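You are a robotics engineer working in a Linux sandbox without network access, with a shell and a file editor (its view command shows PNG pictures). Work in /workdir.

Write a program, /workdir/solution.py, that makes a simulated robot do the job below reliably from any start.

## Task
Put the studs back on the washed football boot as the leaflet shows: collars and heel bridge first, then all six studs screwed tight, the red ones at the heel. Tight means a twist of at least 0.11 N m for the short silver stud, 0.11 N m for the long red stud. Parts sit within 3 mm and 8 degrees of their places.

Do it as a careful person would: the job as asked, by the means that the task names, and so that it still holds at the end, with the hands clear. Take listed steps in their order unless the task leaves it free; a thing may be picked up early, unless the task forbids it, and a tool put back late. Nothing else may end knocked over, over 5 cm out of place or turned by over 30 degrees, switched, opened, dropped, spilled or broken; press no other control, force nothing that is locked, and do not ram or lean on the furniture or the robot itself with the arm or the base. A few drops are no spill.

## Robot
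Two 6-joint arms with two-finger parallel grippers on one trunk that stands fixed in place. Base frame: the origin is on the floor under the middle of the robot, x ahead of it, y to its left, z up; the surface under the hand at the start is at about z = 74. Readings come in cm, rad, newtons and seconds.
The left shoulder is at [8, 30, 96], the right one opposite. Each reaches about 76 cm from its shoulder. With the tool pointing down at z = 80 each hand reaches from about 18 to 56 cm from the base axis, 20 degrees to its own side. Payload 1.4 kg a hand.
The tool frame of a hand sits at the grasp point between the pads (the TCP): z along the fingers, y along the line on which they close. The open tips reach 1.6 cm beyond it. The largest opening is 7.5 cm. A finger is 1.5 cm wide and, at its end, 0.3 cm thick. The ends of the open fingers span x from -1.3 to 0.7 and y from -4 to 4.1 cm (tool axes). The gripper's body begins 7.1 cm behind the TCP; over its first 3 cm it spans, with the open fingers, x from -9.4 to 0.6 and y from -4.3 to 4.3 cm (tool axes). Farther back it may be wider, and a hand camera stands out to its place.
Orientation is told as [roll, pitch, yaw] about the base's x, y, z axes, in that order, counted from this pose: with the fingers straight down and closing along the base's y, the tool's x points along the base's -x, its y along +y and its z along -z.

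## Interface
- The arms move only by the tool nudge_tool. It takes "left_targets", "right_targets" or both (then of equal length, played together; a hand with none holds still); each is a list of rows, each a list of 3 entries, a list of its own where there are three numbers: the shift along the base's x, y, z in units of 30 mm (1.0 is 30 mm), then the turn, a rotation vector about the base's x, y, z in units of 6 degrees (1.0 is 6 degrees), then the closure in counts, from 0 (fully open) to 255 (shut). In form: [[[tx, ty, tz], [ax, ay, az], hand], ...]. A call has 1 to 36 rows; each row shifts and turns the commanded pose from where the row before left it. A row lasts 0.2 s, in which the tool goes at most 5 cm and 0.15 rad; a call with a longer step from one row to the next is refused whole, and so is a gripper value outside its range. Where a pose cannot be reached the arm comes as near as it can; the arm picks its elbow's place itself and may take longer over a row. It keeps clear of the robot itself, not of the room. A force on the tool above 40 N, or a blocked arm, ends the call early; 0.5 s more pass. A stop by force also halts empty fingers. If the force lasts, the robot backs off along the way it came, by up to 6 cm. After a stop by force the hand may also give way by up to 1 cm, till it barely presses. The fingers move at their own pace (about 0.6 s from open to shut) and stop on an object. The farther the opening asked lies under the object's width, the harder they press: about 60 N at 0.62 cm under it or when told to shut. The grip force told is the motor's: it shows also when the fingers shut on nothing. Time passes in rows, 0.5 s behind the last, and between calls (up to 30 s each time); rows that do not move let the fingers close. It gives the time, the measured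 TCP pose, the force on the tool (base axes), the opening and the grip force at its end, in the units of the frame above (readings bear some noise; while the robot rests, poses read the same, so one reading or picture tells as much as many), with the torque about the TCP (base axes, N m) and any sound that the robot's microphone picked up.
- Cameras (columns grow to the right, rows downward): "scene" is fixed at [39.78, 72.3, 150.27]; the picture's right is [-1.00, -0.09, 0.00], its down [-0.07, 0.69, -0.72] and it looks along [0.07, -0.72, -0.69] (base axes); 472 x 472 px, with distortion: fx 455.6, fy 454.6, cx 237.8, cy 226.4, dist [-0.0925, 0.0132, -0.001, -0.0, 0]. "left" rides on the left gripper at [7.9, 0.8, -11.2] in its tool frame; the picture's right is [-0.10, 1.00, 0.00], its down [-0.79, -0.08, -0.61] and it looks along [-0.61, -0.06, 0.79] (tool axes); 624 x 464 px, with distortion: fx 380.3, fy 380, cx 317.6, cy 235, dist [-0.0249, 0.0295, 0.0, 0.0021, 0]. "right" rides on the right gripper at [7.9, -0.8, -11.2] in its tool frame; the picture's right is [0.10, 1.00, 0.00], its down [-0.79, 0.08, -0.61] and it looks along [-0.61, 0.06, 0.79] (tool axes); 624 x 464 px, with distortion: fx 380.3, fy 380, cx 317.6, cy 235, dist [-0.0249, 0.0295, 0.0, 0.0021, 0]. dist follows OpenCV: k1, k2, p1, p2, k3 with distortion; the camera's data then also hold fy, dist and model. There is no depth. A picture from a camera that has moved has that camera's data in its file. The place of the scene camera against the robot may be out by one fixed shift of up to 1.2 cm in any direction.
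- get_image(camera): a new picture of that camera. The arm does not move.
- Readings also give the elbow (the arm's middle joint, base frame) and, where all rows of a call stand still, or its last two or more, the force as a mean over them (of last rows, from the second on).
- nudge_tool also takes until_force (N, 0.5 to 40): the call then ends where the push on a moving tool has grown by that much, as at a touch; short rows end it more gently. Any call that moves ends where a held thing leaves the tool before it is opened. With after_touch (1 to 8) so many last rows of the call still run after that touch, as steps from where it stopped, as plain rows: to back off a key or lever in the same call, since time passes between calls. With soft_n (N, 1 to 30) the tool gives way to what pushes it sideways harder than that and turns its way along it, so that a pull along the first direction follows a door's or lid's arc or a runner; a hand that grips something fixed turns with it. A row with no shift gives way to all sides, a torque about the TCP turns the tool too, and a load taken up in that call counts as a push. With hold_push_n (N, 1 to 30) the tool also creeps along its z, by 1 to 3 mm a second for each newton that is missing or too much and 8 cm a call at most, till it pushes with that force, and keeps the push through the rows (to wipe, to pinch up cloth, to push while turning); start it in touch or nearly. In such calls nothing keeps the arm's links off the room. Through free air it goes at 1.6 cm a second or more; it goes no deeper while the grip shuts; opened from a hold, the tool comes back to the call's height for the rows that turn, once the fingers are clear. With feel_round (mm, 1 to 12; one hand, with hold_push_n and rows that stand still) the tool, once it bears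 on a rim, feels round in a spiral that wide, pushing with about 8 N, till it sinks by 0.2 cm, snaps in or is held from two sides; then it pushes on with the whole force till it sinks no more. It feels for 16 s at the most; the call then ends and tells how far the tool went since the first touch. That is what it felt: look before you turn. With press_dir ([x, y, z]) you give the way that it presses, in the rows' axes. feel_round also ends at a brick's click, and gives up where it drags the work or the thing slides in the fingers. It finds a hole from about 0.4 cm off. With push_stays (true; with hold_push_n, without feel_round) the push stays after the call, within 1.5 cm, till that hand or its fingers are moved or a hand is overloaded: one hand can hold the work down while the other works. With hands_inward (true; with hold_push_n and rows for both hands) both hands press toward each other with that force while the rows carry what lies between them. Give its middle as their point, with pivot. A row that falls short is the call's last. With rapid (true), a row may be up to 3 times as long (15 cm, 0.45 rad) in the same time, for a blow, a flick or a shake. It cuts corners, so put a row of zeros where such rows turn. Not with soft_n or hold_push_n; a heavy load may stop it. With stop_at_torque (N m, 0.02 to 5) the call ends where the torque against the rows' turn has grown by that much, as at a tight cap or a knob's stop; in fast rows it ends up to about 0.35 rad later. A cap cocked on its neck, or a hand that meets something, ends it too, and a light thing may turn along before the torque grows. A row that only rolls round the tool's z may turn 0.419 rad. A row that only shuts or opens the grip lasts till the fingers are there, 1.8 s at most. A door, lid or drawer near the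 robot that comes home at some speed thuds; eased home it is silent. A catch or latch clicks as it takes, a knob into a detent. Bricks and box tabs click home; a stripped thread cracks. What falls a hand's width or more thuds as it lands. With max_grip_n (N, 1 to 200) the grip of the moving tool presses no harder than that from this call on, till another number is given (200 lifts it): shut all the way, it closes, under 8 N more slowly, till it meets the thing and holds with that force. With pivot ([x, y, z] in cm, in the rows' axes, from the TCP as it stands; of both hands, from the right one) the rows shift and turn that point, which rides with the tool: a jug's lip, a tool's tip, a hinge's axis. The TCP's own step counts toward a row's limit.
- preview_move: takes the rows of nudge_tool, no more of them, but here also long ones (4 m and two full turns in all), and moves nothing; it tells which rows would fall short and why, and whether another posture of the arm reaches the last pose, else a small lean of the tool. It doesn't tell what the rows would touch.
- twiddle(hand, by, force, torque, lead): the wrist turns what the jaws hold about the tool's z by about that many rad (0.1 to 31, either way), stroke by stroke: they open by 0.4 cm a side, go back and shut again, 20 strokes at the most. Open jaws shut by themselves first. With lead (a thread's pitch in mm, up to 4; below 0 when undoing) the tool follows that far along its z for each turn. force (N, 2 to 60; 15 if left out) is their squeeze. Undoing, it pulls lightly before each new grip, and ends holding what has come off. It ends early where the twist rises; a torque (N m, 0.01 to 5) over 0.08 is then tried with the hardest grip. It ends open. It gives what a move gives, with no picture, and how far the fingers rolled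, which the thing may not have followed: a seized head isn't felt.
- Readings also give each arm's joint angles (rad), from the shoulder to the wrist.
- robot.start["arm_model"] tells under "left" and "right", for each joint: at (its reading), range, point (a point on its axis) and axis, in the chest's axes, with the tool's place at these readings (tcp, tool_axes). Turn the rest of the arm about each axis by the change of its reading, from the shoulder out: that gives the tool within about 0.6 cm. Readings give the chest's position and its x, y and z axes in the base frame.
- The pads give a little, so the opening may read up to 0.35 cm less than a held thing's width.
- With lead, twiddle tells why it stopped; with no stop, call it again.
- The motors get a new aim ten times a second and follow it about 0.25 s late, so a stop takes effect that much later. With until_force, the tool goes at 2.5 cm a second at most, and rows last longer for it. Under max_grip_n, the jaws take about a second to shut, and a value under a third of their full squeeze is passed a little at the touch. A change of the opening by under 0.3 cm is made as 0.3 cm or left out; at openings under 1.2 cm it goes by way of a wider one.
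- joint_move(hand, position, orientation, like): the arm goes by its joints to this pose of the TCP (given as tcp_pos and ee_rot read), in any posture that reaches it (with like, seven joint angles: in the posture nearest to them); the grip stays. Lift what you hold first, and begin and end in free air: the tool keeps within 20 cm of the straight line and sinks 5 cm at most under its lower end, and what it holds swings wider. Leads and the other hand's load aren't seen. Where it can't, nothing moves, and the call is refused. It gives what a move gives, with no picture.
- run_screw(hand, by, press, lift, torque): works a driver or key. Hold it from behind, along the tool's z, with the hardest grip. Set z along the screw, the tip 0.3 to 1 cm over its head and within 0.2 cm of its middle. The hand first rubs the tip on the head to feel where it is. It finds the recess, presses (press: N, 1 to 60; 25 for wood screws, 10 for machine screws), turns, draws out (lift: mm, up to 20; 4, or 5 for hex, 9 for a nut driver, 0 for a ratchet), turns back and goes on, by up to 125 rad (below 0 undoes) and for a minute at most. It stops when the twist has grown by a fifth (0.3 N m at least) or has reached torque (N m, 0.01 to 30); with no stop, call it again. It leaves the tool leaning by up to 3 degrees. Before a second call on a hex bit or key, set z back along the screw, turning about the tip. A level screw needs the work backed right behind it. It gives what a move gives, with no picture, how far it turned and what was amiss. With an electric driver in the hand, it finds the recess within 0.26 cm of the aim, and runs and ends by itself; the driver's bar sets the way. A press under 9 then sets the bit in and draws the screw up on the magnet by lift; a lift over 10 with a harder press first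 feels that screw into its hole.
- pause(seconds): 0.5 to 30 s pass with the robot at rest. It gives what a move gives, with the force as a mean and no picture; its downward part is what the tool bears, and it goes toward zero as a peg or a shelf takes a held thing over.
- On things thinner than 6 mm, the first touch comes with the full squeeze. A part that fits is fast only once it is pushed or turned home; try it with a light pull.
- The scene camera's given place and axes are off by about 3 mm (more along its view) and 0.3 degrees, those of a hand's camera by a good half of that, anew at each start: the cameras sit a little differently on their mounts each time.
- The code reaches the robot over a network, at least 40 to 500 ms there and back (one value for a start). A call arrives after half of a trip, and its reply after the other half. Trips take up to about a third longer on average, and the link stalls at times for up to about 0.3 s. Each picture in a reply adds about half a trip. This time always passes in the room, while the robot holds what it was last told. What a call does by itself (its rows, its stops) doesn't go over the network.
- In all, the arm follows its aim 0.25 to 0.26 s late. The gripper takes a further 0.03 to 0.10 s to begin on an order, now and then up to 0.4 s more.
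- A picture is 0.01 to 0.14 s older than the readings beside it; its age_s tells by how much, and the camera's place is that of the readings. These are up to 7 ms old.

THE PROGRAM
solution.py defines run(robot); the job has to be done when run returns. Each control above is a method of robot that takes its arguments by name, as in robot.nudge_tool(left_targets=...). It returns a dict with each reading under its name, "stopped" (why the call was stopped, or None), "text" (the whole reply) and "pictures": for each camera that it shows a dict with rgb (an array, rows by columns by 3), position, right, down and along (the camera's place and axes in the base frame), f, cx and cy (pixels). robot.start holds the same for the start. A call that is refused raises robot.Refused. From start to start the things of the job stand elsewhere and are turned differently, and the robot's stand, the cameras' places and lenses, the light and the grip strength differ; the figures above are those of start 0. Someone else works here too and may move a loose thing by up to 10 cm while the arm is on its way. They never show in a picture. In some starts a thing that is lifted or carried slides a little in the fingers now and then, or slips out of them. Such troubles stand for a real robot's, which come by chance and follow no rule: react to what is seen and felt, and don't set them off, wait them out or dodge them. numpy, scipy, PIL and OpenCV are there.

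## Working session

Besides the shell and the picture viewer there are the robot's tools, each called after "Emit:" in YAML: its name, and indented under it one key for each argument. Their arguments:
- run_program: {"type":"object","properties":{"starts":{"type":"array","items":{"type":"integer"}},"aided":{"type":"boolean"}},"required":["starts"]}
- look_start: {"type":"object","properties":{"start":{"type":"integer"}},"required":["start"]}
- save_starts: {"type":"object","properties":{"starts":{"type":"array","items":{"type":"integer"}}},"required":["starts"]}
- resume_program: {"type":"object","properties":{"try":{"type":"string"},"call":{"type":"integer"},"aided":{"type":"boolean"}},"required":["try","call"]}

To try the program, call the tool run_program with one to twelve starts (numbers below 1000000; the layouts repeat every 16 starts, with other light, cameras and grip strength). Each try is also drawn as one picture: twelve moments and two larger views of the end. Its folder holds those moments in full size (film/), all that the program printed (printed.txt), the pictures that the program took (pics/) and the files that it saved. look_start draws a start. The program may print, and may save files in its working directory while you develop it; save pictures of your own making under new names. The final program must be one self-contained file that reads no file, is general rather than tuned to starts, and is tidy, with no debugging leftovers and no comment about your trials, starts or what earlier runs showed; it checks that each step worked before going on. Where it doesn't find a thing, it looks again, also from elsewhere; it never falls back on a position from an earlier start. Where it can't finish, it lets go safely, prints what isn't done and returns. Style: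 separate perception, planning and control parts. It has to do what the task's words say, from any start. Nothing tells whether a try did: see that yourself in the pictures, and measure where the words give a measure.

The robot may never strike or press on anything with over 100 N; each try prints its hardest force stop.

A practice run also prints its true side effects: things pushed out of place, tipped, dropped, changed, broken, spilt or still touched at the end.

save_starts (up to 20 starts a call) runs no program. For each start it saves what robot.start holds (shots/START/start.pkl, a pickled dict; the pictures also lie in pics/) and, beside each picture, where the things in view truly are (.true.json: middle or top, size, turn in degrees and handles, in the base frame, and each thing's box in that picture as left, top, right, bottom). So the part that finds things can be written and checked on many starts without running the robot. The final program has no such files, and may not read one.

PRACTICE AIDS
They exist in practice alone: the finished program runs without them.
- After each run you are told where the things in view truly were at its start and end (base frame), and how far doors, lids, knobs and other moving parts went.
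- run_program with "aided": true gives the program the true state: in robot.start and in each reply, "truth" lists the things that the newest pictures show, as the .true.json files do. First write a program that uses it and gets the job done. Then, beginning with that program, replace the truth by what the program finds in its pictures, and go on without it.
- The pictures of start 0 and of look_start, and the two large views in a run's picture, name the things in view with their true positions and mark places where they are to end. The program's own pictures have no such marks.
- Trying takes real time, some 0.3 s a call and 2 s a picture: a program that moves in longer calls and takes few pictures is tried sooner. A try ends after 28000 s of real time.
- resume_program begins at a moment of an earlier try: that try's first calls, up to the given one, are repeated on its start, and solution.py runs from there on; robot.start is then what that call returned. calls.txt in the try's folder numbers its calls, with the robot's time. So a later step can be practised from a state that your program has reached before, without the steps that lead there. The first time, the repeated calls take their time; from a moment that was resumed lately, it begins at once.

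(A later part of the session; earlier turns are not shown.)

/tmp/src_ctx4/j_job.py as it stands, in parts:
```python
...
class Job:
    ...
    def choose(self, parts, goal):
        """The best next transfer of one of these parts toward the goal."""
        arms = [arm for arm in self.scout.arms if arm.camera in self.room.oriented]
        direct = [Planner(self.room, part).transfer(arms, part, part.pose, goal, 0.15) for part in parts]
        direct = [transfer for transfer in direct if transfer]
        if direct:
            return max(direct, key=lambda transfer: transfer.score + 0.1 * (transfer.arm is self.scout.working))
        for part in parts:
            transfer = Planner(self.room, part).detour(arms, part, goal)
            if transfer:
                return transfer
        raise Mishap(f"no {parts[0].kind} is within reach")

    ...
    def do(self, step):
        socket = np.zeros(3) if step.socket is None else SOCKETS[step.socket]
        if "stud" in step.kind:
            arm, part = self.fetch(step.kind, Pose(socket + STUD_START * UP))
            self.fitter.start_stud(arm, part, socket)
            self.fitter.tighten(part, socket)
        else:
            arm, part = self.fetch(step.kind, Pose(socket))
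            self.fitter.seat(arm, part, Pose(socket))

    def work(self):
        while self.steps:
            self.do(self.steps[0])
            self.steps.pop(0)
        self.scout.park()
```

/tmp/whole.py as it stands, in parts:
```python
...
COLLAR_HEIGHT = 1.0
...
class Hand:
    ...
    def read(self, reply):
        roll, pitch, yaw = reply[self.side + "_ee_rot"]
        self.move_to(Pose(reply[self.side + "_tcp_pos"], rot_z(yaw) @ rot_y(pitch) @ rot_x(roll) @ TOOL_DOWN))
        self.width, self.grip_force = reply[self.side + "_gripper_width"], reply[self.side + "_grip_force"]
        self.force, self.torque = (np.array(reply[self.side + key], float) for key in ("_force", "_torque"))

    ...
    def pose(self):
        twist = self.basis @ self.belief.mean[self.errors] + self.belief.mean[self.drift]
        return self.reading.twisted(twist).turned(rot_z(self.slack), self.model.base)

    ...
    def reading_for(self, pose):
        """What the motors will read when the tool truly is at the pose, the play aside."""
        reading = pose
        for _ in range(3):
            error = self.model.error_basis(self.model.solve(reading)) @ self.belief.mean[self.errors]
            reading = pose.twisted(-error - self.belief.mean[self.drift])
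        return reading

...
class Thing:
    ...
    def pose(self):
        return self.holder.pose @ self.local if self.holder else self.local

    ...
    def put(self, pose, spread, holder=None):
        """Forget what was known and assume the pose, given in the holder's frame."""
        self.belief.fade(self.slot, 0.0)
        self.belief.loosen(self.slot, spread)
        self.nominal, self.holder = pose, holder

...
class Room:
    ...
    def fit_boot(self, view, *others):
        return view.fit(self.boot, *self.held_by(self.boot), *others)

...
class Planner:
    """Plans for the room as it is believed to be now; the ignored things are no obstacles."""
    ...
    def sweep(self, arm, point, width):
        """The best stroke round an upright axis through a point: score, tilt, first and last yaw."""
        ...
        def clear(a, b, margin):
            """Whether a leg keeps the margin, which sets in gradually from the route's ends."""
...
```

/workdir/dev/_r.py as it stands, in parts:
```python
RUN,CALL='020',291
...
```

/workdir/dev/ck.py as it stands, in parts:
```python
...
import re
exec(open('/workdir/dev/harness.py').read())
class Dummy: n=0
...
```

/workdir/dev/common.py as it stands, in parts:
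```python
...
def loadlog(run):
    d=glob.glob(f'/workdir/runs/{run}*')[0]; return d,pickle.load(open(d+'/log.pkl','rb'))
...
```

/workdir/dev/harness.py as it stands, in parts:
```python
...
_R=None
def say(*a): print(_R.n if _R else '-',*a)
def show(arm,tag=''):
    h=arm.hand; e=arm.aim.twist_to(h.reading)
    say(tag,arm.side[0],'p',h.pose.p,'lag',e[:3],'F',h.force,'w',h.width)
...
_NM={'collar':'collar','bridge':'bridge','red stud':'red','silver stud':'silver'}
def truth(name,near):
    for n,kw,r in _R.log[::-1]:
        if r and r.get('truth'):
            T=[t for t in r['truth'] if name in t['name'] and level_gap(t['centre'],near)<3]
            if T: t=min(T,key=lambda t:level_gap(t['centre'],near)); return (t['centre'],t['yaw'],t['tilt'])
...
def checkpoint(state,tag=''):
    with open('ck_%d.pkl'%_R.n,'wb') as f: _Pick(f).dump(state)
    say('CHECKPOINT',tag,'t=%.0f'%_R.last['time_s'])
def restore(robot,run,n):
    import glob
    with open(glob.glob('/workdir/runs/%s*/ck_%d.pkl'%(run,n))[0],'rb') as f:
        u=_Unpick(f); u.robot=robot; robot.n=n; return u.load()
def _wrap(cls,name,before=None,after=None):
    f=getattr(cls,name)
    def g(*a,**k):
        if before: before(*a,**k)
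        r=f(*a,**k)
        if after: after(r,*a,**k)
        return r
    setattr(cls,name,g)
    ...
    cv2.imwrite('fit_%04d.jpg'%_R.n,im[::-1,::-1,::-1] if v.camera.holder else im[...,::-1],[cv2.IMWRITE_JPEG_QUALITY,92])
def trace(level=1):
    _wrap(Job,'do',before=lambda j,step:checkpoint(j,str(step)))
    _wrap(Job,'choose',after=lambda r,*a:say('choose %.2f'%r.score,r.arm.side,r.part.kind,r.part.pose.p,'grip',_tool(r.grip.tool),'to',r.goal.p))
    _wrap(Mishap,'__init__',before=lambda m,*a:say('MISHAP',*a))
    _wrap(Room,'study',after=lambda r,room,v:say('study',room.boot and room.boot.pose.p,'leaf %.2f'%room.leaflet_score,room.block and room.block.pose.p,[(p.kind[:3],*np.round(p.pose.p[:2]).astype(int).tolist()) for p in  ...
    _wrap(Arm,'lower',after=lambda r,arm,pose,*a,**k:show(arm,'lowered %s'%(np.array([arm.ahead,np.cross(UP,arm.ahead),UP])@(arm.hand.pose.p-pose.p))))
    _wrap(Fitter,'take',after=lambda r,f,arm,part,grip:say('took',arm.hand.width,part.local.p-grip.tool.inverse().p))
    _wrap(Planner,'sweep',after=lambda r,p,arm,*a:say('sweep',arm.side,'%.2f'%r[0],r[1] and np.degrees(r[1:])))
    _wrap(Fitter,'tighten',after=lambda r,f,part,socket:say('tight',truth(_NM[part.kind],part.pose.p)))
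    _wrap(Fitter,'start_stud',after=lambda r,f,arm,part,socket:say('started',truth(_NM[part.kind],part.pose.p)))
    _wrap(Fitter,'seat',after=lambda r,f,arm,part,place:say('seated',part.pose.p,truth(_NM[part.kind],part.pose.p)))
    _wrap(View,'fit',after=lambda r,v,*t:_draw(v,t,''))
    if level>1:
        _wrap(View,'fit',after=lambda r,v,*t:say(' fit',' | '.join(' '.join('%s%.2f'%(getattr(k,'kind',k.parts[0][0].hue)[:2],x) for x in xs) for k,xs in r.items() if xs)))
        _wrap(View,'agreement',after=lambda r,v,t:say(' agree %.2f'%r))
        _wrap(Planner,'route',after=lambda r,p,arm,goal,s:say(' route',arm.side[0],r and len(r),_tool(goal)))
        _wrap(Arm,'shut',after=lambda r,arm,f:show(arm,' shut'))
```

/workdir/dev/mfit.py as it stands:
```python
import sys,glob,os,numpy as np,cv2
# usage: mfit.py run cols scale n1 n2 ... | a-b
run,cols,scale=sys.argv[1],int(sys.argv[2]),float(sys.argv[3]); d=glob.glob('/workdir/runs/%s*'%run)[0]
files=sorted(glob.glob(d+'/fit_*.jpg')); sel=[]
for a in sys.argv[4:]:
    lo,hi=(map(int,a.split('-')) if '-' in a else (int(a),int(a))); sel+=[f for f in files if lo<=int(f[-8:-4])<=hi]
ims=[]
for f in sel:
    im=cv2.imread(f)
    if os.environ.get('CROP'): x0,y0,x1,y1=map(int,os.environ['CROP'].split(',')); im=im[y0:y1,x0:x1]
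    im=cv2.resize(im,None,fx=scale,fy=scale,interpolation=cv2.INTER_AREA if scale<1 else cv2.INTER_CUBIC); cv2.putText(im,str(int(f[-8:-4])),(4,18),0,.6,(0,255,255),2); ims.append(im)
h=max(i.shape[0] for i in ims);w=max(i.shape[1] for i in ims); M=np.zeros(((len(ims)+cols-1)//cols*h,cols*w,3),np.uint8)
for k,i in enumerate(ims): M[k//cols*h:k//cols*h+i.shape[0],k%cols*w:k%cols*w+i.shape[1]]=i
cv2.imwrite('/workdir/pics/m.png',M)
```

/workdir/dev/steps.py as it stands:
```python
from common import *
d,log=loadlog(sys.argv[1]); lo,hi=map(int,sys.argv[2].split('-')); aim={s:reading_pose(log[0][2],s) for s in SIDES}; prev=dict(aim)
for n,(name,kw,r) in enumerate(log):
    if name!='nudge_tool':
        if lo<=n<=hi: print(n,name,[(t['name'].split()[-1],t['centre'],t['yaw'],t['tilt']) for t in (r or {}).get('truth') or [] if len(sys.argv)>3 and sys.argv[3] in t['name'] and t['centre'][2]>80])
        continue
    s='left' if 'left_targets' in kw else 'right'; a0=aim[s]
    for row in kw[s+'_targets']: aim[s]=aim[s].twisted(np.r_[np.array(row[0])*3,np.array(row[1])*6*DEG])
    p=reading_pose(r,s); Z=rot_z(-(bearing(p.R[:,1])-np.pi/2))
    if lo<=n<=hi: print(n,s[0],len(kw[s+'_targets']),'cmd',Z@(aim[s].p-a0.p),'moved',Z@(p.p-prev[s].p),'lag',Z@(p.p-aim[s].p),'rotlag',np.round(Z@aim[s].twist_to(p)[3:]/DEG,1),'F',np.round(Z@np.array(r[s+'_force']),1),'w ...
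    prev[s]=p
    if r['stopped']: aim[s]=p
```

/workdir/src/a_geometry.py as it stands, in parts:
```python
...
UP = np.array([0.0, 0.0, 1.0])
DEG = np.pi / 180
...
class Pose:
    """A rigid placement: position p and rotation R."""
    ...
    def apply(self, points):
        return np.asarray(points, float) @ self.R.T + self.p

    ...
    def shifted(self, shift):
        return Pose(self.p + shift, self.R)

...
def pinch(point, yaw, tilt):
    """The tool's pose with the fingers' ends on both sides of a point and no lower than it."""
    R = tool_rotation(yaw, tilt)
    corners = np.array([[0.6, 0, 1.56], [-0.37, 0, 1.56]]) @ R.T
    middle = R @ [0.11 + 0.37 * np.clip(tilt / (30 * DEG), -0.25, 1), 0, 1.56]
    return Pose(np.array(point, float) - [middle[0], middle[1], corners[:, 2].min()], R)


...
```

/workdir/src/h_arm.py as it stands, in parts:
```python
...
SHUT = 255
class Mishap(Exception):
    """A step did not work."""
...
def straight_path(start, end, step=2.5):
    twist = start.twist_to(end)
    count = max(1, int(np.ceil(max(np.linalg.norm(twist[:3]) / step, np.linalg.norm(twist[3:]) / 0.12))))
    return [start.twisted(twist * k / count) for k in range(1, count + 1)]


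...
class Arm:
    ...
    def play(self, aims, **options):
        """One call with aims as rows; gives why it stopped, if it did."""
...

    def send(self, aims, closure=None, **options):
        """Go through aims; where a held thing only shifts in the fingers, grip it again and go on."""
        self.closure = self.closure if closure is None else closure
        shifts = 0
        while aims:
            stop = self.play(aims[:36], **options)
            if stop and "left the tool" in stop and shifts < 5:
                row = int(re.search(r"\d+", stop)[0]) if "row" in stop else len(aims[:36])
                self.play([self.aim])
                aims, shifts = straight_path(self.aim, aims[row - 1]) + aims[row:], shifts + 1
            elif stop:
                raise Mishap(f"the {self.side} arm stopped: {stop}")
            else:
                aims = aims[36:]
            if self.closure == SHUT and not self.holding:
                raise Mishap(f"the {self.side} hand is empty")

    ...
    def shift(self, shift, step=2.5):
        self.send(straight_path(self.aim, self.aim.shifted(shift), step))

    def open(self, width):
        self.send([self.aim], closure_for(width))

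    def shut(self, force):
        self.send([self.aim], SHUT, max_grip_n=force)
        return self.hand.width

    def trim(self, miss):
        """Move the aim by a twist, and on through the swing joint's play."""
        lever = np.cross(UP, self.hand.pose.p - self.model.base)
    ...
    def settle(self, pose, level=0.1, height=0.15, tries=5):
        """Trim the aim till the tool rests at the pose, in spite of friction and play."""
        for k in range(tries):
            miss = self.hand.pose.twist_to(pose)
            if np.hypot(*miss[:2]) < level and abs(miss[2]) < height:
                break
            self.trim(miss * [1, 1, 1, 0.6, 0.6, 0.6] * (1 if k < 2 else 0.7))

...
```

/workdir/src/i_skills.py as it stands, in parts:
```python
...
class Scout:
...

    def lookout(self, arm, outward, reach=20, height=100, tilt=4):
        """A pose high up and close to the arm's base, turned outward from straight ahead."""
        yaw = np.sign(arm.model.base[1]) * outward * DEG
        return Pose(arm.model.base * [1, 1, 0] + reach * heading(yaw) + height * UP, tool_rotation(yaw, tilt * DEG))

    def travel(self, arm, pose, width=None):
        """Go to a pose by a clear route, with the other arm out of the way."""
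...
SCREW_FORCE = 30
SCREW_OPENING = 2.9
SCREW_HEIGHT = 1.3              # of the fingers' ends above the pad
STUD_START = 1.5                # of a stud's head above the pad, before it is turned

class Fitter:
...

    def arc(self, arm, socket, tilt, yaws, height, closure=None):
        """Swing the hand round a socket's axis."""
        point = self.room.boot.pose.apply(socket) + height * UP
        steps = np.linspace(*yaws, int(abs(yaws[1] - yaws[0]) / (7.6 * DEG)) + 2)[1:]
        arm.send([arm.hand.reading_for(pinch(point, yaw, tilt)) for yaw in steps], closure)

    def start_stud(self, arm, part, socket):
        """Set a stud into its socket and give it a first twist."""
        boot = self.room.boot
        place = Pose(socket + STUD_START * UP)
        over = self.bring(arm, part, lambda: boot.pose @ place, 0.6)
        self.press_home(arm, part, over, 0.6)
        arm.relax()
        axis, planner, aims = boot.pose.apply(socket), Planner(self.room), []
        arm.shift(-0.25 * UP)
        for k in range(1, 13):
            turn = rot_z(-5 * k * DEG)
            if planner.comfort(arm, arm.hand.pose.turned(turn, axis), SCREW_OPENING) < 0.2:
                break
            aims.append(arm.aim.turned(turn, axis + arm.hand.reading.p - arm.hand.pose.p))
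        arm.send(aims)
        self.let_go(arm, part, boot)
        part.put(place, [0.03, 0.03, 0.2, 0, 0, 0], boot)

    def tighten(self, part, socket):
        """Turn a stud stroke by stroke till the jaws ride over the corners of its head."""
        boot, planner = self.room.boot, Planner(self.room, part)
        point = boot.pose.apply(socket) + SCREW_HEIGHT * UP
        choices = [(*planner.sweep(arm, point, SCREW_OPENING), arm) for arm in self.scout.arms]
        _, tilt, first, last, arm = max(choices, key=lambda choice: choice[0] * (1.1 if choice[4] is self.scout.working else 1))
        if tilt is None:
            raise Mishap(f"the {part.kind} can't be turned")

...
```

```bash
cd /workdir; grep -v "fit\|route" runs/021_start4/printed.txt | awk '/arc/{printf " %s",$4; next}{printf "\n%s",$0}' | cut -c1-170 | head -50; python dev/steps.py 021 150-225 silver | cut -c1-150 | tail -48;  CROP=212,120,412,400 python dev/mfit.py 021 6 1.5 330-516
```

```text
291 CHECKPOINT Step(kind='silver stud', socket=4) t=402
291 choose 0.99 right silver stud [ 35.96 -19.07  76.  ] grip [-0.45  0.    1.89] y0 t33 to [52.18 -7.24 91.1 ]
294 choose 0.99 right silver stud [ 35.84 -18.75  76.  ] grip [-0.45  0.    1.89] y0 t33 to [52.13 -7.09 91.06]
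305  shut r p [ 35.25 -18.81  77.85] lag [-0.02  0.03 -0.05] F [0.3 0.5 0.4] w 1.47
306 took 1.47 [-0.05  0.   -0.01]
320 lowered [ 0.09  0.09 -0.16] r p [51.57 -7.22 92.73] lag [0.24 0.29 0.83] F [1.8 1.8 2.2] w 1.46
326 started ([52.4, -7.0, 90.8], -109.0, 0)
326 sweep left 0.82 [ 52.    13.58 -91.42]
326 sweep right 0.94 [ 33.    86.48 -33.52]
336  shut r p [51.85 -7.51 92.85] lag [-0.21  0.04  0.08] F [-8.1 -2.5  0. ] w 1.4 1.27
342  shut r p [51.86 -7.51 92.76] lag [-0.17  0.26  0.15] F [9.6 2.5 3.1] w 1.27 1.29
348  shut r p [51.87 -7.61 92.45] lag [-0.09  0.18 -0.18] F [2.5 2.1 1.2] w 1.29 1.29
353  shut r p [51.89 -7.52 92.26] lag [-0.24  0.23 -0.06] F [3.2 0.3 1.4] w 1.29 1.29
359  shut r p [51.92 -7.55 92.44] lag [-0.07  0.18  0.21] F [-6.2 -1.1 -1.6] w 1.29 1.29
364  shut r p [51.87 -7.74 92.21] lag [-0.14  0.11 -0.15] F [-12.3  -2.3  -0.3] w 1.3 1.27
369  shut r p [51.88 -7.64 92.26] lag [-0.2   0.19  0.07] F [-4.6 -0.5 -0.5] w 1.29 1.29
374  shut r p [51.87 -7.48 92.44] lag [-0.28  0.25  0.1 ] F [-12.5  -4.8  -0.1] w 1.29 1.29
380  shut r p [51.9  -7.51 92.43] lag [-0.13  0.23  0.23] F [0.4 0.6 0.4] w 1.29 1.29
386  shut r p [51.87 -7.61 92.26] lag [-0.29  0.2  -0.05] F [-2.9 -1.  -0.1] w 1.29 1.29
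391  shut r p [51.87 -7.65 92.54] lag [-0.21  0.22  0.26] F [11.   3.5  2.8] w 1.29 1.27
396  shut r p [51.88 -7.62 92.29] lag [-0.11  0.22 -0.02] F [0.8 0.3 0. ] w 1.29 1.27
403  shut r p [51.89 -7.6  92.52] lag [-0.19  0.2   0.2 ] F [2.3 0.8 0.6] w 1.29 1.29
411  shut r p [51.86 -7.54 92.44] lag [-0.18  0.19  0.01] F [-2.4 -0.1 -0.1] w 1.29 1.29
418  shut r p [51.86 -7.6  92.44] lag [-0.23  0.11  0.12] F [-3.8 -1.8 -0.1] w 1.29 1.29 1.29 1.29 1.29 1.29 1.29
428  shut r p [51.81 -7.56 92.49] lag [-0.23  0.29  0.18] F [-5.  -1.8  0. ] w 1.27 1.27 1.27 1.27 1.27 1.27 1.27
439  shut r p [51.9  -7.33 92.31] lag [-0.08  0.27  0.14] F [3.3 0.7 1.5] w 1.29 1.29 1.29 1.29 1.29 1.29 1.29
449  shut r p [51.87 -7.53 92.36] lag [-0.24  0.21  0.13] F [4.  1.6 2.7] w 1.29 1.29 1.29 1.29 1.29 1.3 1.38
459  shut r p [51.87 -7.63 92.38] lag [-0.12  0.18  0.13] F [1.7 1.3 2. ] w 1.4 1.47 1.33 1.38 1.46 1.33 1.36
469  shut r p [51.89 -7.66 92.52] lag [-0.07  0.15  0.34] F [1.9 1.5 3. ] w 1.4 1.47 1.33 1.36 1.46 1.36 1.36
484  shut r p [51.87 -7.65 92.34] lag [ 0.02 -0.05 -0.26] F [-7.5 -1.6 -0.2] w 1.39 1.47 1.36 1.36 1.47 1.36 1.35
494  shut r p [51.89 -7.58 92.3 ] lag [0.1  0.12 0.15] F [10.7  4.5  2.9] w 1.38 1.38 1.38 1.44 1.44 1.29 1.43
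504  shut r p [51.85 -7.55 92.33] lag [-0.02  0.24  0.06] F [2.5 1.3 1.5] w 1.46 1.44 1.29 1.44 1.44 1.29 1.44
516 MISHAP the right hand is empty
516 CHECKPOINT end t=832
Traceback (most recent call last):
  File "solution.py", line 1692, in run
    try: main(robot)
         ~~~~^^^^^^^
  File "solution.py", line 1755, in main
    try: job.work()
         ~~~~~~~~^^
  File "solution.py", line 1662, in work
    self.do(self.steps[0])
    ~~~~~~~^^^^^^^^^^^^^^^
  File "solution.py", line 1720, in g
    r=f(*a,**k)
  File "solution.py", line 1655, in do
  File "solution.py", line 1720, in g
178 r 1 cmd [0. 0. 0.] moved [-0.09  0.11 -0.05] lag [-0.08  0.08  0.55] rotlag [ 0.5  0.1 -0.1] F [ 1.6 -1.8  3. ] w 1.4 
179 r 3 cmd [0.31 0.38 0.44] moved [0.34 0.39 0.15] lag [-0.07  0.06  0.26] rotlag [0.6 0.1 0.7] F [ 2.9 -4.6  1.2] w 1.47 
180 r 3 cmd [-0.03  0.18  0.09] moved [-0.11  0.21  0.04] lag [-0.16  0.07  0.21] rotlag [ 0.9  0.5 -0.4] F [ 1.6 -0.8  1.3] w 1.33 
181 r 3 cmd [-0.03  0.18  0.06] moved [ 0.05 -0.05 -0.02] lag [-0.09 -0.22  0.13] rotlag [-0.   0.8  1.6] F [-10.1  -0.2  -3.1] w 1.36 
182 r 3 cmd [-0.03  0.18  0.03] moved [-0.21  0.37  0.08] lag [-0.19 -0.05  0.18] rotlag [0.  0.7 1.1] F [-0.3  0.5  0.1] w 1.46 
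183 r 3 cmd [-0.03  0.18 -0.01] moved [-0.02  0.19  0.  ] lag [-0.16 -0.1   0.19] rotlag [0.7 0.8 0.4] F [-6.3 -8.  -3.3] w 1.36 
184 r 3 cmd [-0.01  0.19 -0.05] moved [-0.01  0.19  0.03] lag [-0.12 -0.15  0.27] rotlag [-0.2  0.7  1.7] F [ 0.8  2.6 -0.9] w 1.36 
185 r 1 cmd [0. 0. 0.] moved [0.11 0.08 0.18] lag [-0.   -0.07  0.45] rotlag [0.4 0.5 0.4] F [-0.8 -1.9 -1.1] w 2.86 
186 r 16 cmd [-0.8  -0.42 -0.03] moved [-0.83 -0.48 -0.01] lag [-0.09 -0.03  0.47] rotlag [-0.2  0.2 -0.3] F [-1.6  6.6 -0.8] w 2.86 
187 get_image [('stud', [52.4, -7.0, 90.3], -82.0, 0)]
188 r 1 cmd [-0.16  0.01 -0.48] moved [-0.19 -0.06 -0.31] lag [-0.11 -0.09  0.64] rotlag [-0.1  0.4  0. ] F [ 3.8 -7.9  2.5] w 2.86 
189 r 1 cmd [-0.07  0.02 -0.18] moved [ 0.11  0.12 -0.37] lag [0.07 0.01 0.45] rotlag [ 0.4  0.4 -0. ] F [-3.5  8.3 -1.5] w 2.86 
190 r 1 cmd [-0.14 -0.08  0.13] moved [-0.29 -0.14 -0.06] lag [-0.08 -0.05  0.25] rotlag [ 0.3  0.5 -0.2] F [  4.6 -11.9   1.7] w 2.86 
191 r 1 cmd [0.32 0.17 0.18] moved [ 0.21  0.15 -0.07] lag [-0.19 -0.07  0.  ] rotlag [ 0.6  0.5 -0.2] F [-0.2 -0.7 -0.5] w 2.86 
192 r 1 cmd [0.11 0.03 0.23] moved [0.08 0.04 0.13] lag [-0.23 -0.05 -0.1 ] rotlag [ 0.8  0.6 -0.3] F [-0.1  0.9 -1.6] w 2.86 
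193 r 1 cmd [0. 0. 0.] moved [-0.05  0.03  0.04] lag [-0.28 -0.02 -0.06] rotlag [ 0.7  0.6 -0.1] F [-2.   7.4 -0.2] w 1.39 
194 r 3 cmd [-0.03  0.01  0.01] moved [0.18 0.2  0.17] lag [-0.05  0.08  0.1 ] rotlag [0.6 0.4 1. ] F [ 6.7 -7.1  0.9] w 1.47 
195 r 3 cmd [-0.03  0.18  0.09] moved [-0.18  0.19  0.01] lag [-0.23  0.06  0.01] rotlag [1.1 0.9 0.1] F [-5.9  2.6 -1.6] w 1.36 
196 r 3 cmd [-0.03  0.18  0.06] moved [0.03 0.08 0.04] lag [-0.17 -0.11 -0.01] rotlag [-0.1  0.9  1.8] F [-0.2  0.2  0. ] w 1.36 
197 r 3 cmd [-0.03  0.18  0.03] moved [-0.25  0.23  0.05] lag [-0.34 -0.11  0.02] rotlag [-0.   0.9  1.2] F [-2.3 -1.5 -1.3] w 1.47 
198 r 3 cmd [-0.03  0.18 -0.01] moved [-0.01  0.31  0.02] lag [-0.26 -0.1   0.04] rotlag [0.3 1.2 0.1] F [-6.7 -7.1 -3.5] w 1.36 
199 r 3 cmd [-0.01  0.19 -0.05] moved [0.01 0.19 0.01] lag [-0.2  -0.18  0.1 ] rotlag [-0.5  1.   1.6] F [-0.1 -0.6 -1. ] w 1.35 
200 r 1 cmd [0. 0. 0.] moved [-0.    0.32  0.33] lag [-0.2   0.14  0.43] rotlag [0.4 0.8 0.6] F [ 4.5 10.9  2.6] w 2.95 
201 r 16 cmd [-0.8  -0.42 -0.03] moved [-1.1  -0.67  0.09] lag [-0.08 -0.14  0.55] rotlag [ 0.1  0.2 -0.3] F [-3.6 11.1 -2.6] w 2.95 
202 r 1 cmd [-0.27  0.07 -0.55] moved [-0.3   0.05 -0.65] lag [-0.11 -0.16  0.45] rotlag [ 0.2  0.6 -0. ] F [-1.3  2.8 -0.9] w 2.95 
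203 r 1 cmd [0. 0. 0.] moved [ 0.01  0.07 -0.1 ] lag [-0.1  -0.09  0.35] rotlag [0.4 0.4 0.2] F [  5.  -10.5   2.9] w 1.38 
204 r 3 cmd [0.26 0.18 0.46] moved [0.14 0.36 0.1 ] lag [-0.2   0.05 -0.01] rotlag [0.6 0.9 1.4] F [ 3.3 -3.1  1.3] w 1.38 
205 r 3 cmd [-0.03  0.18  0.09] moved [-0.05  0.24  0.04] lag [-0.23  0.04 -0.06] rotlag [0.4 1.3 1.4] F [-2.1  0.4 -1.3] w 1.38 
206 r 3 cmd [-0.03  0.18  0.06] moved [-0.1   0.15  0.13] lag [-0.3  -0.08  0.01] rotlag [0.  1.  1.5] F [7.1 0.4 1.6] w 1.44 
207 r 3 cmd [-0.04  0.18  0.03] moved [-0.16  0.29  0.  ] lag [-0.37 -0.08 -0.02] rotlag [0.3 1.4 0.5] F [-2.5 -0.9 -0.6] w 1.44 
208 r 3 cmd [-0.02  0.18 -0.01] moved [0.07 0.23 0.  ] lag [-0.23 -0.15 -0.01] rotlag [-0.1  1.2  0.8] F [-2.2 -1.7 -1.7] w 1.29 
209 r 3 cmd [-0.01  0.2  -0.05] moved [-0.19  0.2   0.01] lag [-0.35 -0.21  0.05] rotlag [-0.6  1.4  1.7] F [-1.6 -1.8 -1.6] w 1.43 
210 r 1 cmd [0. 0. 0.] moved [0.09 0.1  0.14] lag [-0.26 -0.12  0.19] rotlag [-0.1  1.2  0.9] F [-1.6 -3.3 -1.6] w 2.92 
211 r 16 cmd [-0.8  -0.42 -0.03] moved [-0.8  -0.76  0.22] lag [ 0.02 -0.06  0.44] rotlag [-0.2  0.4 -0.3] F [-0.8  2.8 -1.6] w 2.92 
212 r 1 cmd [-0.37 -0.01 -0.43] moved [-0.33 -0.02 -0.49] lag [ 0.05 -0.06  0.38] rotlag [0.1 0.4 0.2] F [-2.3  9.7 -2.6] w 2.92 
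213 r 1 cmd [0. 0. 0.] moved [-0.04  0.1  -0.12] lag [0.02 0.04 0.26] rotlag [0.6 0.5 0.2] F [ 1.4 -2.4  1.5] w 1.46 
214 r 3 cmd [0.32 0.3  0.35] moved [0.18 0.26 0.12] lag [-0.13  0.    0.04] rotlag [1.  0.5 0.4] F [ 4.6 -5.4  3.1] w 1.44 
215 r 3 cmd [-0.03  0.18  0.09] moved [-0.1   0.23  0.06] lag [-0.2   0.01  0.01] rotlag [0.4 1.  1. ] F [ 2.4 -0.4  0.7] w 1.29 
216 r 3 cmd [-0.03  0.18  0.06] moved [0.14 0.12 0.05] lag [-0.02 -0.13 -0.  ] rotlag [-0.1  0.6  1.7] F [ 2.5  0.2 -0.3] w 1.44 
217 r 3 cmd [-0.04  0.18  0.03] moved [-0.25  0.2   0.01] lag [-0.18 -0.11 -0.02] rotlag [0.2 1.2 0.6] F [-1.  -1.  -1.4] w 1.44 
218 r 3 cmd [-0.02  0.18 -0.01] moved [-0.07  0.17  0.06] lag [-0.18 -0.18  0.05] rotlag [-0.1  1.6  0.9] F [ 0.2  0.3 -1.1] w 1.29 
219 r 3 cmd [-0.01  0.2  -0.05] moved [-0.16  0.23 -0.03] lag [-0.26 -0.19  0.07] rotlag [-0.8  1.7  1.6] F [-1.3 -3.4 -2. ] w 1.44 
220 r 1 cmd [0. 0. 0.] moved [0.17 0.1  0.02] lag [-0.08 -0.09  0.09] rotlag [0.  0.9 0.8] F [-0.3 -0.3 -0.2] w 2.94 
221 r 16 cmd [-0.8  -0.42 -0.03] moved [-0.76 -0.53  0.39] lag [0.   0.   0.51] rotlag [ 0.2  0.3 -0.1] F [-4.5 10.9 -2.9] w 2.94 
222 r 1 cmd [-0.35 -0.07 -0.51] moved [-0.23 -0.17 -0.24] lag [ 0.12 -0.1   0.78] rotlag [ 0.2  0.4 -0. ] F [ 1.  -0.8  0.8] w 2.94 
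223 r 1 cmd [-0.13  0.1  -0.27] moved [-0.23  0.31 -1.12] lag [ 0.02  0.11 -0.07] rotlag [ 1.   0.9 -0. ] F [ 0.9  4.  -1.4] w 2.94 
224 r 1 cmd [ 0.07 -0.14  0.59] moved [ 0.07 -0.32  0.94] lag [ 0.02 -0.07  0.28] rotlag [ 0.3  0.6 -0.1] F [ 2.7 -4.8  0.5] w 2.94 
225 r 1 cmd [0. 0. 0.] moved [-0.18  0.03  0.58] lag [-0.16 -0.04  0.86] rotlag [ 0.2  0.2 -0.3] F [-1.3  1.   2.2] w 0.0 
```

View /workdir/pics/m.png

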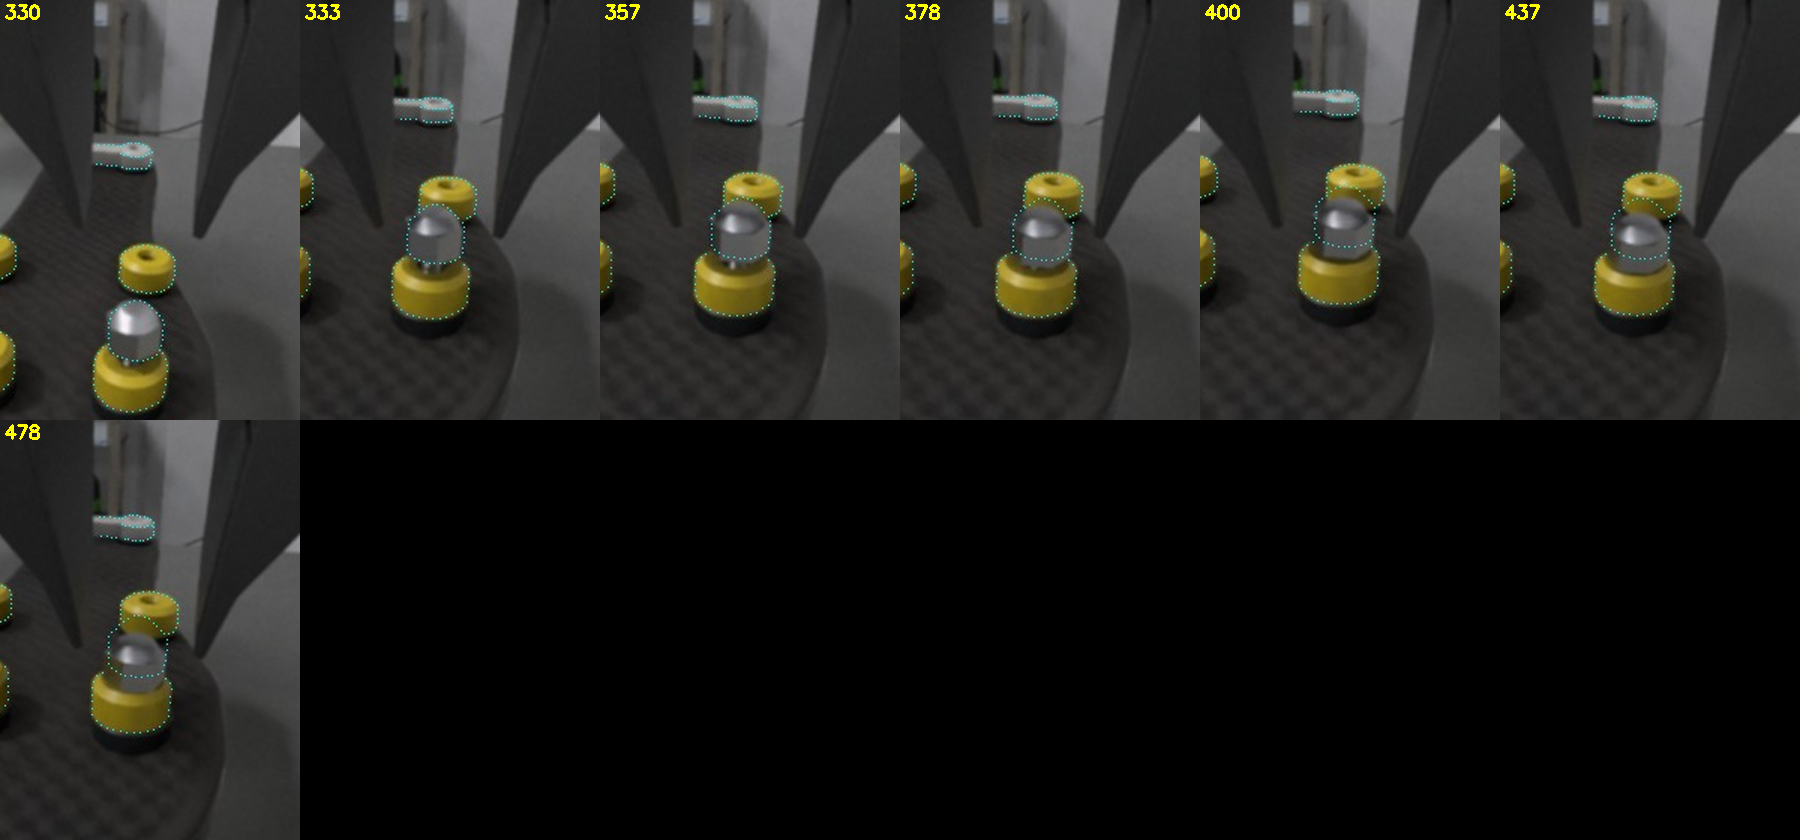

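```bash
cd /workdir; python - <<'E'
p='src/h_arm.py'; s=open(p).read()
s=s.replace('''    count = max(1, int(np.ceil(max(np.linalg.norm(twist[:3]) / step, np.linalg.norm(twist[3:]) / 0.12))))''',
'''    count = int(max(np.linalg.norm(twist[:3]) / step, np.linalg.norm(twist[3:]) / 0.145)) + 1''')
s=s.replace('''        shifts = 0
        while aims:
            stop''','''        shifts = 0
        while aims:
            aims = [aim for leg in zip([self.aim, *aims], aims) for aim in straight_path(*leg, step=4.5)]
            stop''')
s=s.replace("aims, shifts = straight_path(self.aim, aims[row - 1]) + aims[row:], shifts + 1","aims, shifts = aims[row - 1:], shifts + 1")
s=s.replace('''    def shut(self, force):
        self.send([self.aim], SHUT, max_grip_n=force)
        return self.hand.width
''','''    def shut(self, force):
        self.closure = SHUT
        if self.play([self.aim], max_grip_n=force):
            self.play([self.aim])
        return self.hand.width
''')
s=s.replace("def send(self, aims, closure=None, **options):","def send(self, aims, closure=None):").replace("self.play(aims[:36], **options)","self.play(aims[:36])")
open(p,'w').write(s)
p='src/i_skills.py'; s=open(p).read()
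a=s.index('    def arc(self'); b=s.index('    def start_stud')
s=s[:a]+s[b:]
a=s.index('    def tighten(self')
s=s[:a]+'''
class Wrench:
    """Screws a started stud down, stroke by stroke, with the tilted hand swinging round the stud's axis."""

    def __init__(self, scout, part, socket):
        self.scout, self.rig, self.room, self.part, self.socket = scout, scout.rig, scout.room, part, socket
        planner, point = Planner(self.room, part), self.room.boot.pose.apply(socket) + SCREW_HEIGHT * UP
        choices = [(*planner.sweep(arm, point, SCREW_OPENING), arm) for arm in scout.ready_arms()]
        _, self.tilt, self.first, self.last, self.arm = max(
            choices, key=lambda choice: choice[0] * (1.1 if choice[4] is scout.working else 1))
        if self.tilt is None:
            raise Mishap(f"there is no room to turn the {part.kind}")

    def at(self, yaw, lift=0.0):
        return pinch(self.room.boot.pose.apply(self.socket) + (SCREW_HEIGHT + lift) * UP, yaw, self.tilt)

    def arc(self, start, end, trim):
        """Swing from one yaw to another, while the aim's offset from the stud changes evenly to the trim."""
        hand = self.arm.hand
        offset = self.arm.aim.p - hand.reading_for(self.at(start)).p
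        shares = np.linspace(0, 1, int(abs(end - start) / (7.6 * DEG)) + 2)[1:]
        self.arm.send([hand.reading_for(self.at(start + share * (end - start))).shifted(offset + share * (trim - offset))
                       for share in shares])

    def look(self):
        self.room.fit_boot(self.rig.look(self.arm))

    def grip(self):
        """Shut the jaws on the head, at another height where they meet the dome or the collar."""
        for lift in (0, -0.1, 0.1, -0.2, 0.2):
            self.arm.settle(self.at(self.first, lift), 0.22, 0.18)
            if 1.2 < self.arm.shut(SCREW_FORCE) < 1.6:
                return
            self.arm.open(SCREW_OPENING)
            self.look()
        raise Mishap(f"the {self.part.kind} does not stand in its socket")

    def stroke(self, steps, press):
        """Turn the head; gives how often its corners forced the jaws apart."""
        rides, narrowest = 0, self.arm.hand.width
        yaws = np.linspace(self.first, self.last, steps + 1)
        for start, end in zip(yaws, yaws[1:]):
            self.arc(start, end, -press * UP)
            width = self.arm.hand.width
            if width > max(narrowest + 0.085, 1.37):
                rides, narrowest = rides + 1, width
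            narrowest = min(narrowest, width)
        self.arm.open(SCREW_OPENING)
        return rides

    def tighten(self):
        """Go on till the head stays put under the jaws, which takes about twice the twist that is asked."""
        arm, span = self.arm, self.first - self.last
        self.scout.travel(arm, self.at(self.last, 3.5), SCREW_OPENING)
        self.look()
        self.arc(self.last, self.first, 3.5 * UP)
        self.look()
        arm.settle(self.at(self.first, 0.6), 0.2, 0.3)
        rides, trim = 0, -0.2 * UP
        for count in range(int(MOST_TURNS * 2 * np.pi / span)):
            if count % 6 == 0:
                self.look()
            self.grip()
            running = count * span < FREE_TURNS * 2 * np.pi
            rides += self.stroke(1 if running else int(span / (20 * DEG) + 0.5), 0.15 * (count < 2)) * (not running)
            if rides >= 2:
                arm.shift(3 * UP, step=1.0)
                self.part.put(Pose(self.socket + COLLAR_HEIGHT * UP), [0.03, 0.03, 0.05, 0, 0, 0], self.room.boot)
                return
            self.arc(self.last, self.first, trim)
            trim = np.clip(trim + 0.6 * (self.at(self.first).p - arm.hand.pose.p), -0.8, 0.8)
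        raise Mishap(f"the {self.part.kind} does not get tight")
'''
s=s.replace('''STUD_START = 1.5 ''','''FREE_TURNS, MOST_TURNS = 5, 11  # before a stud can be tight, and after which it must be
STUD_START = 1.5 ''')
s=s.replace('''    def lookout(self''','''    def ready_arms(self):
        return [arm for arm in self.arms if arm.camera in self.room.oriented]

    def lookout(self''')
s=s.replace("        arm.send(aims)\n        self.let_go","        arm.send(aims)\n        self.let_go")
open(p,'w').write(s)
p='src/j_job.py'; s=open(p).read()
s=s.replace("self.fitter.tighten(part, socket)","Wrench(self.scout, part, socket).tighten()")
s=s.replace("arms = [arm for arm in self.scout.arms if arm.camera in self.room.oriented]","arms = self.scout.ready_arms()")
open(p,'w').write(s)
p='dev/harness.py'; s=open(p).read()
s=s.replace('''_wrap(Fitter,'tighten',after=lambda r,f,part,socket:say('tight',truth(_NM[part.kind],part.pose.p)))''',
'''_wrap(Wrench,'tighten',before=lambda w:_W.clear(),after=lambda r,w:say('tight',truth(_NM[w.part.kind],w.part.pose.p),'strokes',sum(x[0]=='|' for x in _W),' '.join(_W)))
    _wrap(Wrench,'grip',after=lambda r,w:_W.append('|%d z%+.1f %.2f'%(_R.n,w.arm.hand.pose.p[2]-w.at(w.first).p[2],w.arm.hand.width)))
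    _wrap(Wrench,'arc',after=lambda r,w,*a:w.arm.closure==255 and _W.append('%.2f'%w.arm.hand.width))''')
s=s.replace("def trace(level=1):","_W=[]\ndef trace(level=1):")
s=s.replace("_wrap(Arm,'shut',after=lambda r,arm,f:show(arm,' shut'))","_wrap(Arm,'shut',after=lambda r,arm,f:(f!=SCREW_FORCE or not 1.2<r<1.6) and show(arm,' shut'))\n        _wrap(Arm,'play',after=lambda r,arm,*a,**k:r and show(arm,' STOP '+r[:70]))")
s=s.replace("say('MISHAP',*a))","say('MISHAP',*a,' '.join(_W[-40:])))")
open(p,'w').write(s)
E
cat > dev/res.py <<'E'
def main(robot):
    trace(2); job=restore(robot,RUN,CALL)
    try: job.work()
    finally: checkpoint(job,'end')
E
dev/resume.sh 020 291
```

```text
(no output)
```

Emit:
resume_program:
  try: "020_start4"
  call: 291
  aided: true

```text
start 4: the program ran to its end; ended at 757 s after 178 calls; force stops 0; side effects: none; picture: runs/022_start4/film.png
truly, at the start (base frame, cm): yellow stud collar middle [47.4, 27.5, 74.5], turned -7.0 degrees; yellow stud collar middle [47.4, 41.1, 74.5], turned 165.0 degrees; yellow stud collar middle [51.7, 31.7, 74.5], turned -17.0 degrees; white heel bridge middle [65.3, 30.9, 74.5], turned 5.0 degrees; short silver stud middle [35.9, -18.5, 76.0], turned -71.0 degrees; short silver stud middle [37.4, -22.9, 76.0], turned -54.0 degrees; short silver stud middle [40.2, -17.1, 76.0], turned -37.0 degrees; short silver stud middle [41.7, -21.4, 76.0], turned -20.0 degrees; long red stud middle [44.4, -15.6, 76.3], turned -3.0 degrees; long red stud middle [45.9, -19.9, 76.3], turned 14.0 degrees; stud block middle [40.9, -19.2, 75.0], turned -71.0 degrees; leaflet middle [77.8, -7.2, 87.3], turned -86.0 degrees
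truly, at the end (base frame, cm): yellow stud collar middle [52.9, -1.0, 89.8], turned -31.0 degrees; yellow stud collar middle [52.4, -7.0, 89.8], turned 76.0 degrees; yellow stud collar middle [46.7, -1.0, 89.8], turned 45.0 degrees; yellow stud collar middle [48.0, -7.0, 89.8], turned -51.0 degrees; white heel bridge middle [50.0, 11.9, 89.8], turned 90.0 degrees; short silver stud middle [52.4, -7.0, 90.3], turned -79.0 degrees; short silver stud middle [37.3, -22.9, 76.0], turned -54.0 degrees; short silver stud middle [52.9, -1.0, 90.8], turned -80.0 degrees; short silver stud middle [41.6, -21.4, 76.0], turned -20.0 degrees; long red stud middle [44.3, -15.6, 76.3], turned -3.0 degrees; long red stud middle [45.8, -19.9, 76.3], turned 14.0 degrees; leaflet middle [77.8, -7.2, 87.3], turned -86.0 degrees; stud block middle [40.8, -19.2, 75.0], turned -71.0 degrees
9 1.30 1.40 |426 z+0.1 1.43 1.46 1.30 1.40 1.46 1.33 1.40
434 CHECKPOINT Step(kind='silver stud', socket=2) t=710
434 choose 1.00 right silver stud [ 39.92 -17.17  76.  ] grip [-0.45  0.    1.89] y0 t33 to [52.41 -1.11 91.06]
434  route r 2 [ 35.4  -20.12  89.29] y17 t10
437  fit wo1.00
437  fit wo1.00
437 choose 1.00 right silver stud [ 39.93 -17.15  76.  ] grip [-0.45  0.    1.89] y0 t33 to [52.42 -1.11 91.06]
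437  route r 1 [ 39.51 -17.29  81.39] y19 t33
439  fit wo1.00 | re0.84 | re1.00
442  fit wo0.94 | re0.84 | re0.96
444  shut r p [ 39.46 -17.21  77.81] lag [ 0.02  0.04 -0.1 ] F [-3.  -0.3  3.1] w 1.29
445 took 1.29 [-0.04  0.   -0.06]
445  route r 2 [52.02 -1.34 96.46] y30 t33
448  fit br1.00 br0.95 br0.96 | co0.92
452  fit br1.00 br0.90 br0.97 | co0.94 | co1.00 | co0.85
463 lowered [-0.01  0.07 -0.13] r p [51.98 -1.28 92.71] lag [0.09 0.26 0.96] F [2.1 1.2 3.6] w 1.27
469  STOP out of reach r p [51.84 -1.1  94.5 ] lag [0. 0. 0.] F [-1.1 -1.1  0.1] w 2.98
469 MISHAP the right arm stopped: out of reach 1.27 |369 z-0.0 1.29 1.29 |374 z-0.0 1.29 1.29 |378 z-0.2 1.29 1.29 |382 z-0.1 1.29 1.29 |386 z-0.1 1.27 1.27 |391 z-0.1 1.29 1.29 |395 z-0.2 1.29 1.29 |399 z+0.0 1.27 1.27 |403 z+0.1 1.27 1.29 |407 z-0.1 1.29 1.29 1.29 1.29 1.29 1.29 1.29 |416 z-0.1 1.29 1.29 1.29 1.29 1.29 1.30 1.40 |426 z+0.1 1.43 1.46 1.30 1.40 1.46 1.33 1.40
469 CHECKPOINT end t=757
Traceback (most recent call last):
  File "solution.py", line 1725, in run
    try: main(robot)
         ~~~~^^^^^^^
  File "solution.py", line 1791, in main
    try: job.work()
         ~~~~~~~~^^
  File "solution.py", line 1695, in work
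    self.do(self.steps[0])
    ~~~~~~~^^^^^^^^^^^^^^^
  File "solution.py", line 1753, in g
    r=f(*a,**k)
  File "solution.py", line 1687, in do
    self.fitter.start_stud(arm, part, socket)
    ~~~~~~~~~~~~~~~~~~~~~~^^^^^^^^^^^^^^^^^^^
  File "solution.py", line 1753, in g
    r=f(*a,**k)
  File "solution.py", line 1557, in start_stud
    self.let_go(arm, part, boot)
    ~~~~~~~~~~~^^^^^^^^^^^^^^^^^
  File "solution.py", line 1520, in let_go
    arm.shift(3 * UP, step=1.0)
    ~~~~~~~~~^^^^^^^^^^^^^^^^^^
  File "solution.py", line 1243, in shift
    self.send(straight_path(self.aim, self.aim.shifted(shift), step))
    ~~~~~~~~~^^^^^^^^^^^^^^^^^^^^^^^^^^^^^^^^^^^^^^^^^^^^^^^^^^^^^^^^
  File "solution.py", line 1229, in send
    raise Mishap(f"the {self.side} arm stopped: {stop}")
<run_path>.Mishap: the right arm stopped: out of reach
END calls 469 time 756.9 cpu 5
```

```bash
cd /workdir/dev; python - <<'E'
from common import *
d,log=loadlog('022')
print(log[-1][2]['text'][:700]); print(log[-1][2]['stopped'])
d,log=loadlog('020')
print(log[-1][2]['text'][:400])
E
head -32 ../runs/022_start4/printed.txt | cut -c1-700 | grep -v fit
```

```text
time_s: 756.9
left_tcp_pos: [17.27, 47.12, 99.69]
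left_ee_rot: [0.03, -0.113, 0.883]
left_force: [-0.2, 0.0, -0.4]
left_torque: [0.02, -0.02, 0.0]
left_gripper_width: 7.47
left_grip_force: 0.0
left_joint angles: [-0.955, -0.192, 0.0, 1.918, 1.3, 1.593, -0.072]
left_elbow: [4.3, 27.47, 121.89]
right_tcp_pos: [52.26, -0.53, 94.72]
right_ee_rot: [0.0, -0.619, -0.353]
right_force: [-1.1, -1.1, 0.1]
right_torque: [0.05, 0.02, -0.04]
right_gripper_width: 2.98
right_grip_force: 0.1
right_joint angles: [0.661, 1.101, 0.0, 0.312, 1.368, 2.086, 0.918]
right_elbow: [26.21, -14.3, 108.01]
right hand out of reach, approached as far as the arm can: row 3 (row 3: the arm can't take that pose from this post
None
time_s: 481.3
left_tcp_pos: [17.32, 47.11, 99.64]
left_ee_rot: [0.024, -0.11, 0.883]
left_force: [0.0, -0.4, -0.6]
left_mean force: [0.36, 0.07, 0.13]
left_torque: [-0.02, 0.02, 0.04]
left_gripper_width: 7.47
left_grip_force: 0.0
left_joint angles: [-0.958, -0.187, 0.0, 1.916, 1.3, 1.588, -0.073]
left_elbow: [4.31, 27.59, 121.9]
right_tcp_pos: [52.4, -7.31, 92.44]
right_ee_rot: [-0.026, -0.571, 1.
291 CHECKPOINT Step(kind='silver stud', socket=4) t=402
291 choose 0.99 right silver stud [ 35.96 -19.07  76.  ] grip [-0.45  0.    1.89] y0 t33 to [52.18 -7.24 91.1 ]
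291  route l 1 [ 17.47  46.38 100.  ] y55 t4
292  route r 1 [ 35.69 -20.46  89.29] y16 t10
294 choose 0.99 right silver stud [ 35.83 -18.76  76.  ] grip [-0.45  0.    1.89] y0 t33 to [52.12 -7.1  91.06]
294  route r 1 [ 35.41 -18.9   81.39] y19 t33
302  shut r p [ 35.36 -18.71  77.89] lag [-0.04 -0.04 -0.07] F [-0.1 -0.4 -0.5] w 1.47
303 took 1.47 [ 0.1   0.   -0.06]
303  route r 2 [51.74 -7.26 96.53] y30 t33
320 lowered [ 0.06  0.03 -0.22] r p [51.73 -7.21 92.72] lag [0.04 0.3  0.9 ] F [6.8 3.3 4.7] w 1.43
326 started ([52.4, -7.0, 90.8], -91.0, 0)
326 sweep left 0.82 [ 52.   13.6 -91.4]
326 sweep right 0.94 [ 33.    86.47 -33.53]
326  route r 1 [51.61 -6.86 95.98] y-34 t33
434 tight ([52.4, -7.0, 90.3], -79.0, 0) strokes 19 |339 z+0.0 1.27 1.27 |344 z-0.0 1.29 1.29 |348 z+0.0 1.27 1.29 |352 z-0.2 1.27 1.29 |356 z-0.0 1.27 1.29 |360 z-0.2 1.29 1.29 |365 z-0.3 1.29 1.27 |369 z-0.0 1.29 1.29 |374 z-0.0 1.29 1.29 |378 z-0.2 1.29 1.29 |382 z-0.1 1.29 1.29 |386 z-0.1 1.27 1.27 |391 z-0.1 1.29 1.29 |395 z-0.2 1.29 1.29 |399 z+0.0 1.27 1.27 |403 z+0.1 1.27 1.29 |407 z-0.1 1.29 1.29 1.29 1.29 1.29 1.29 1.29 |416 z-0.1 1.29 1.29 1.29 1.29 1.29 1.30 1.40 |426 z+0.1 1.43 1.46 1.30 1.40 1.46 1.33 1.40
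434 CHECKPOINT Step(kind='silver stud', socket=2) t=710
434 choose 1.00 right silver stud [ 39.92 -17.17  76.  ] grip [-0.45  0.    1.89] y0 t33 to [52.41 -1.11 91.06]
434  route r 2 [ 35.4  -20.12  89.29] y17 t10
```

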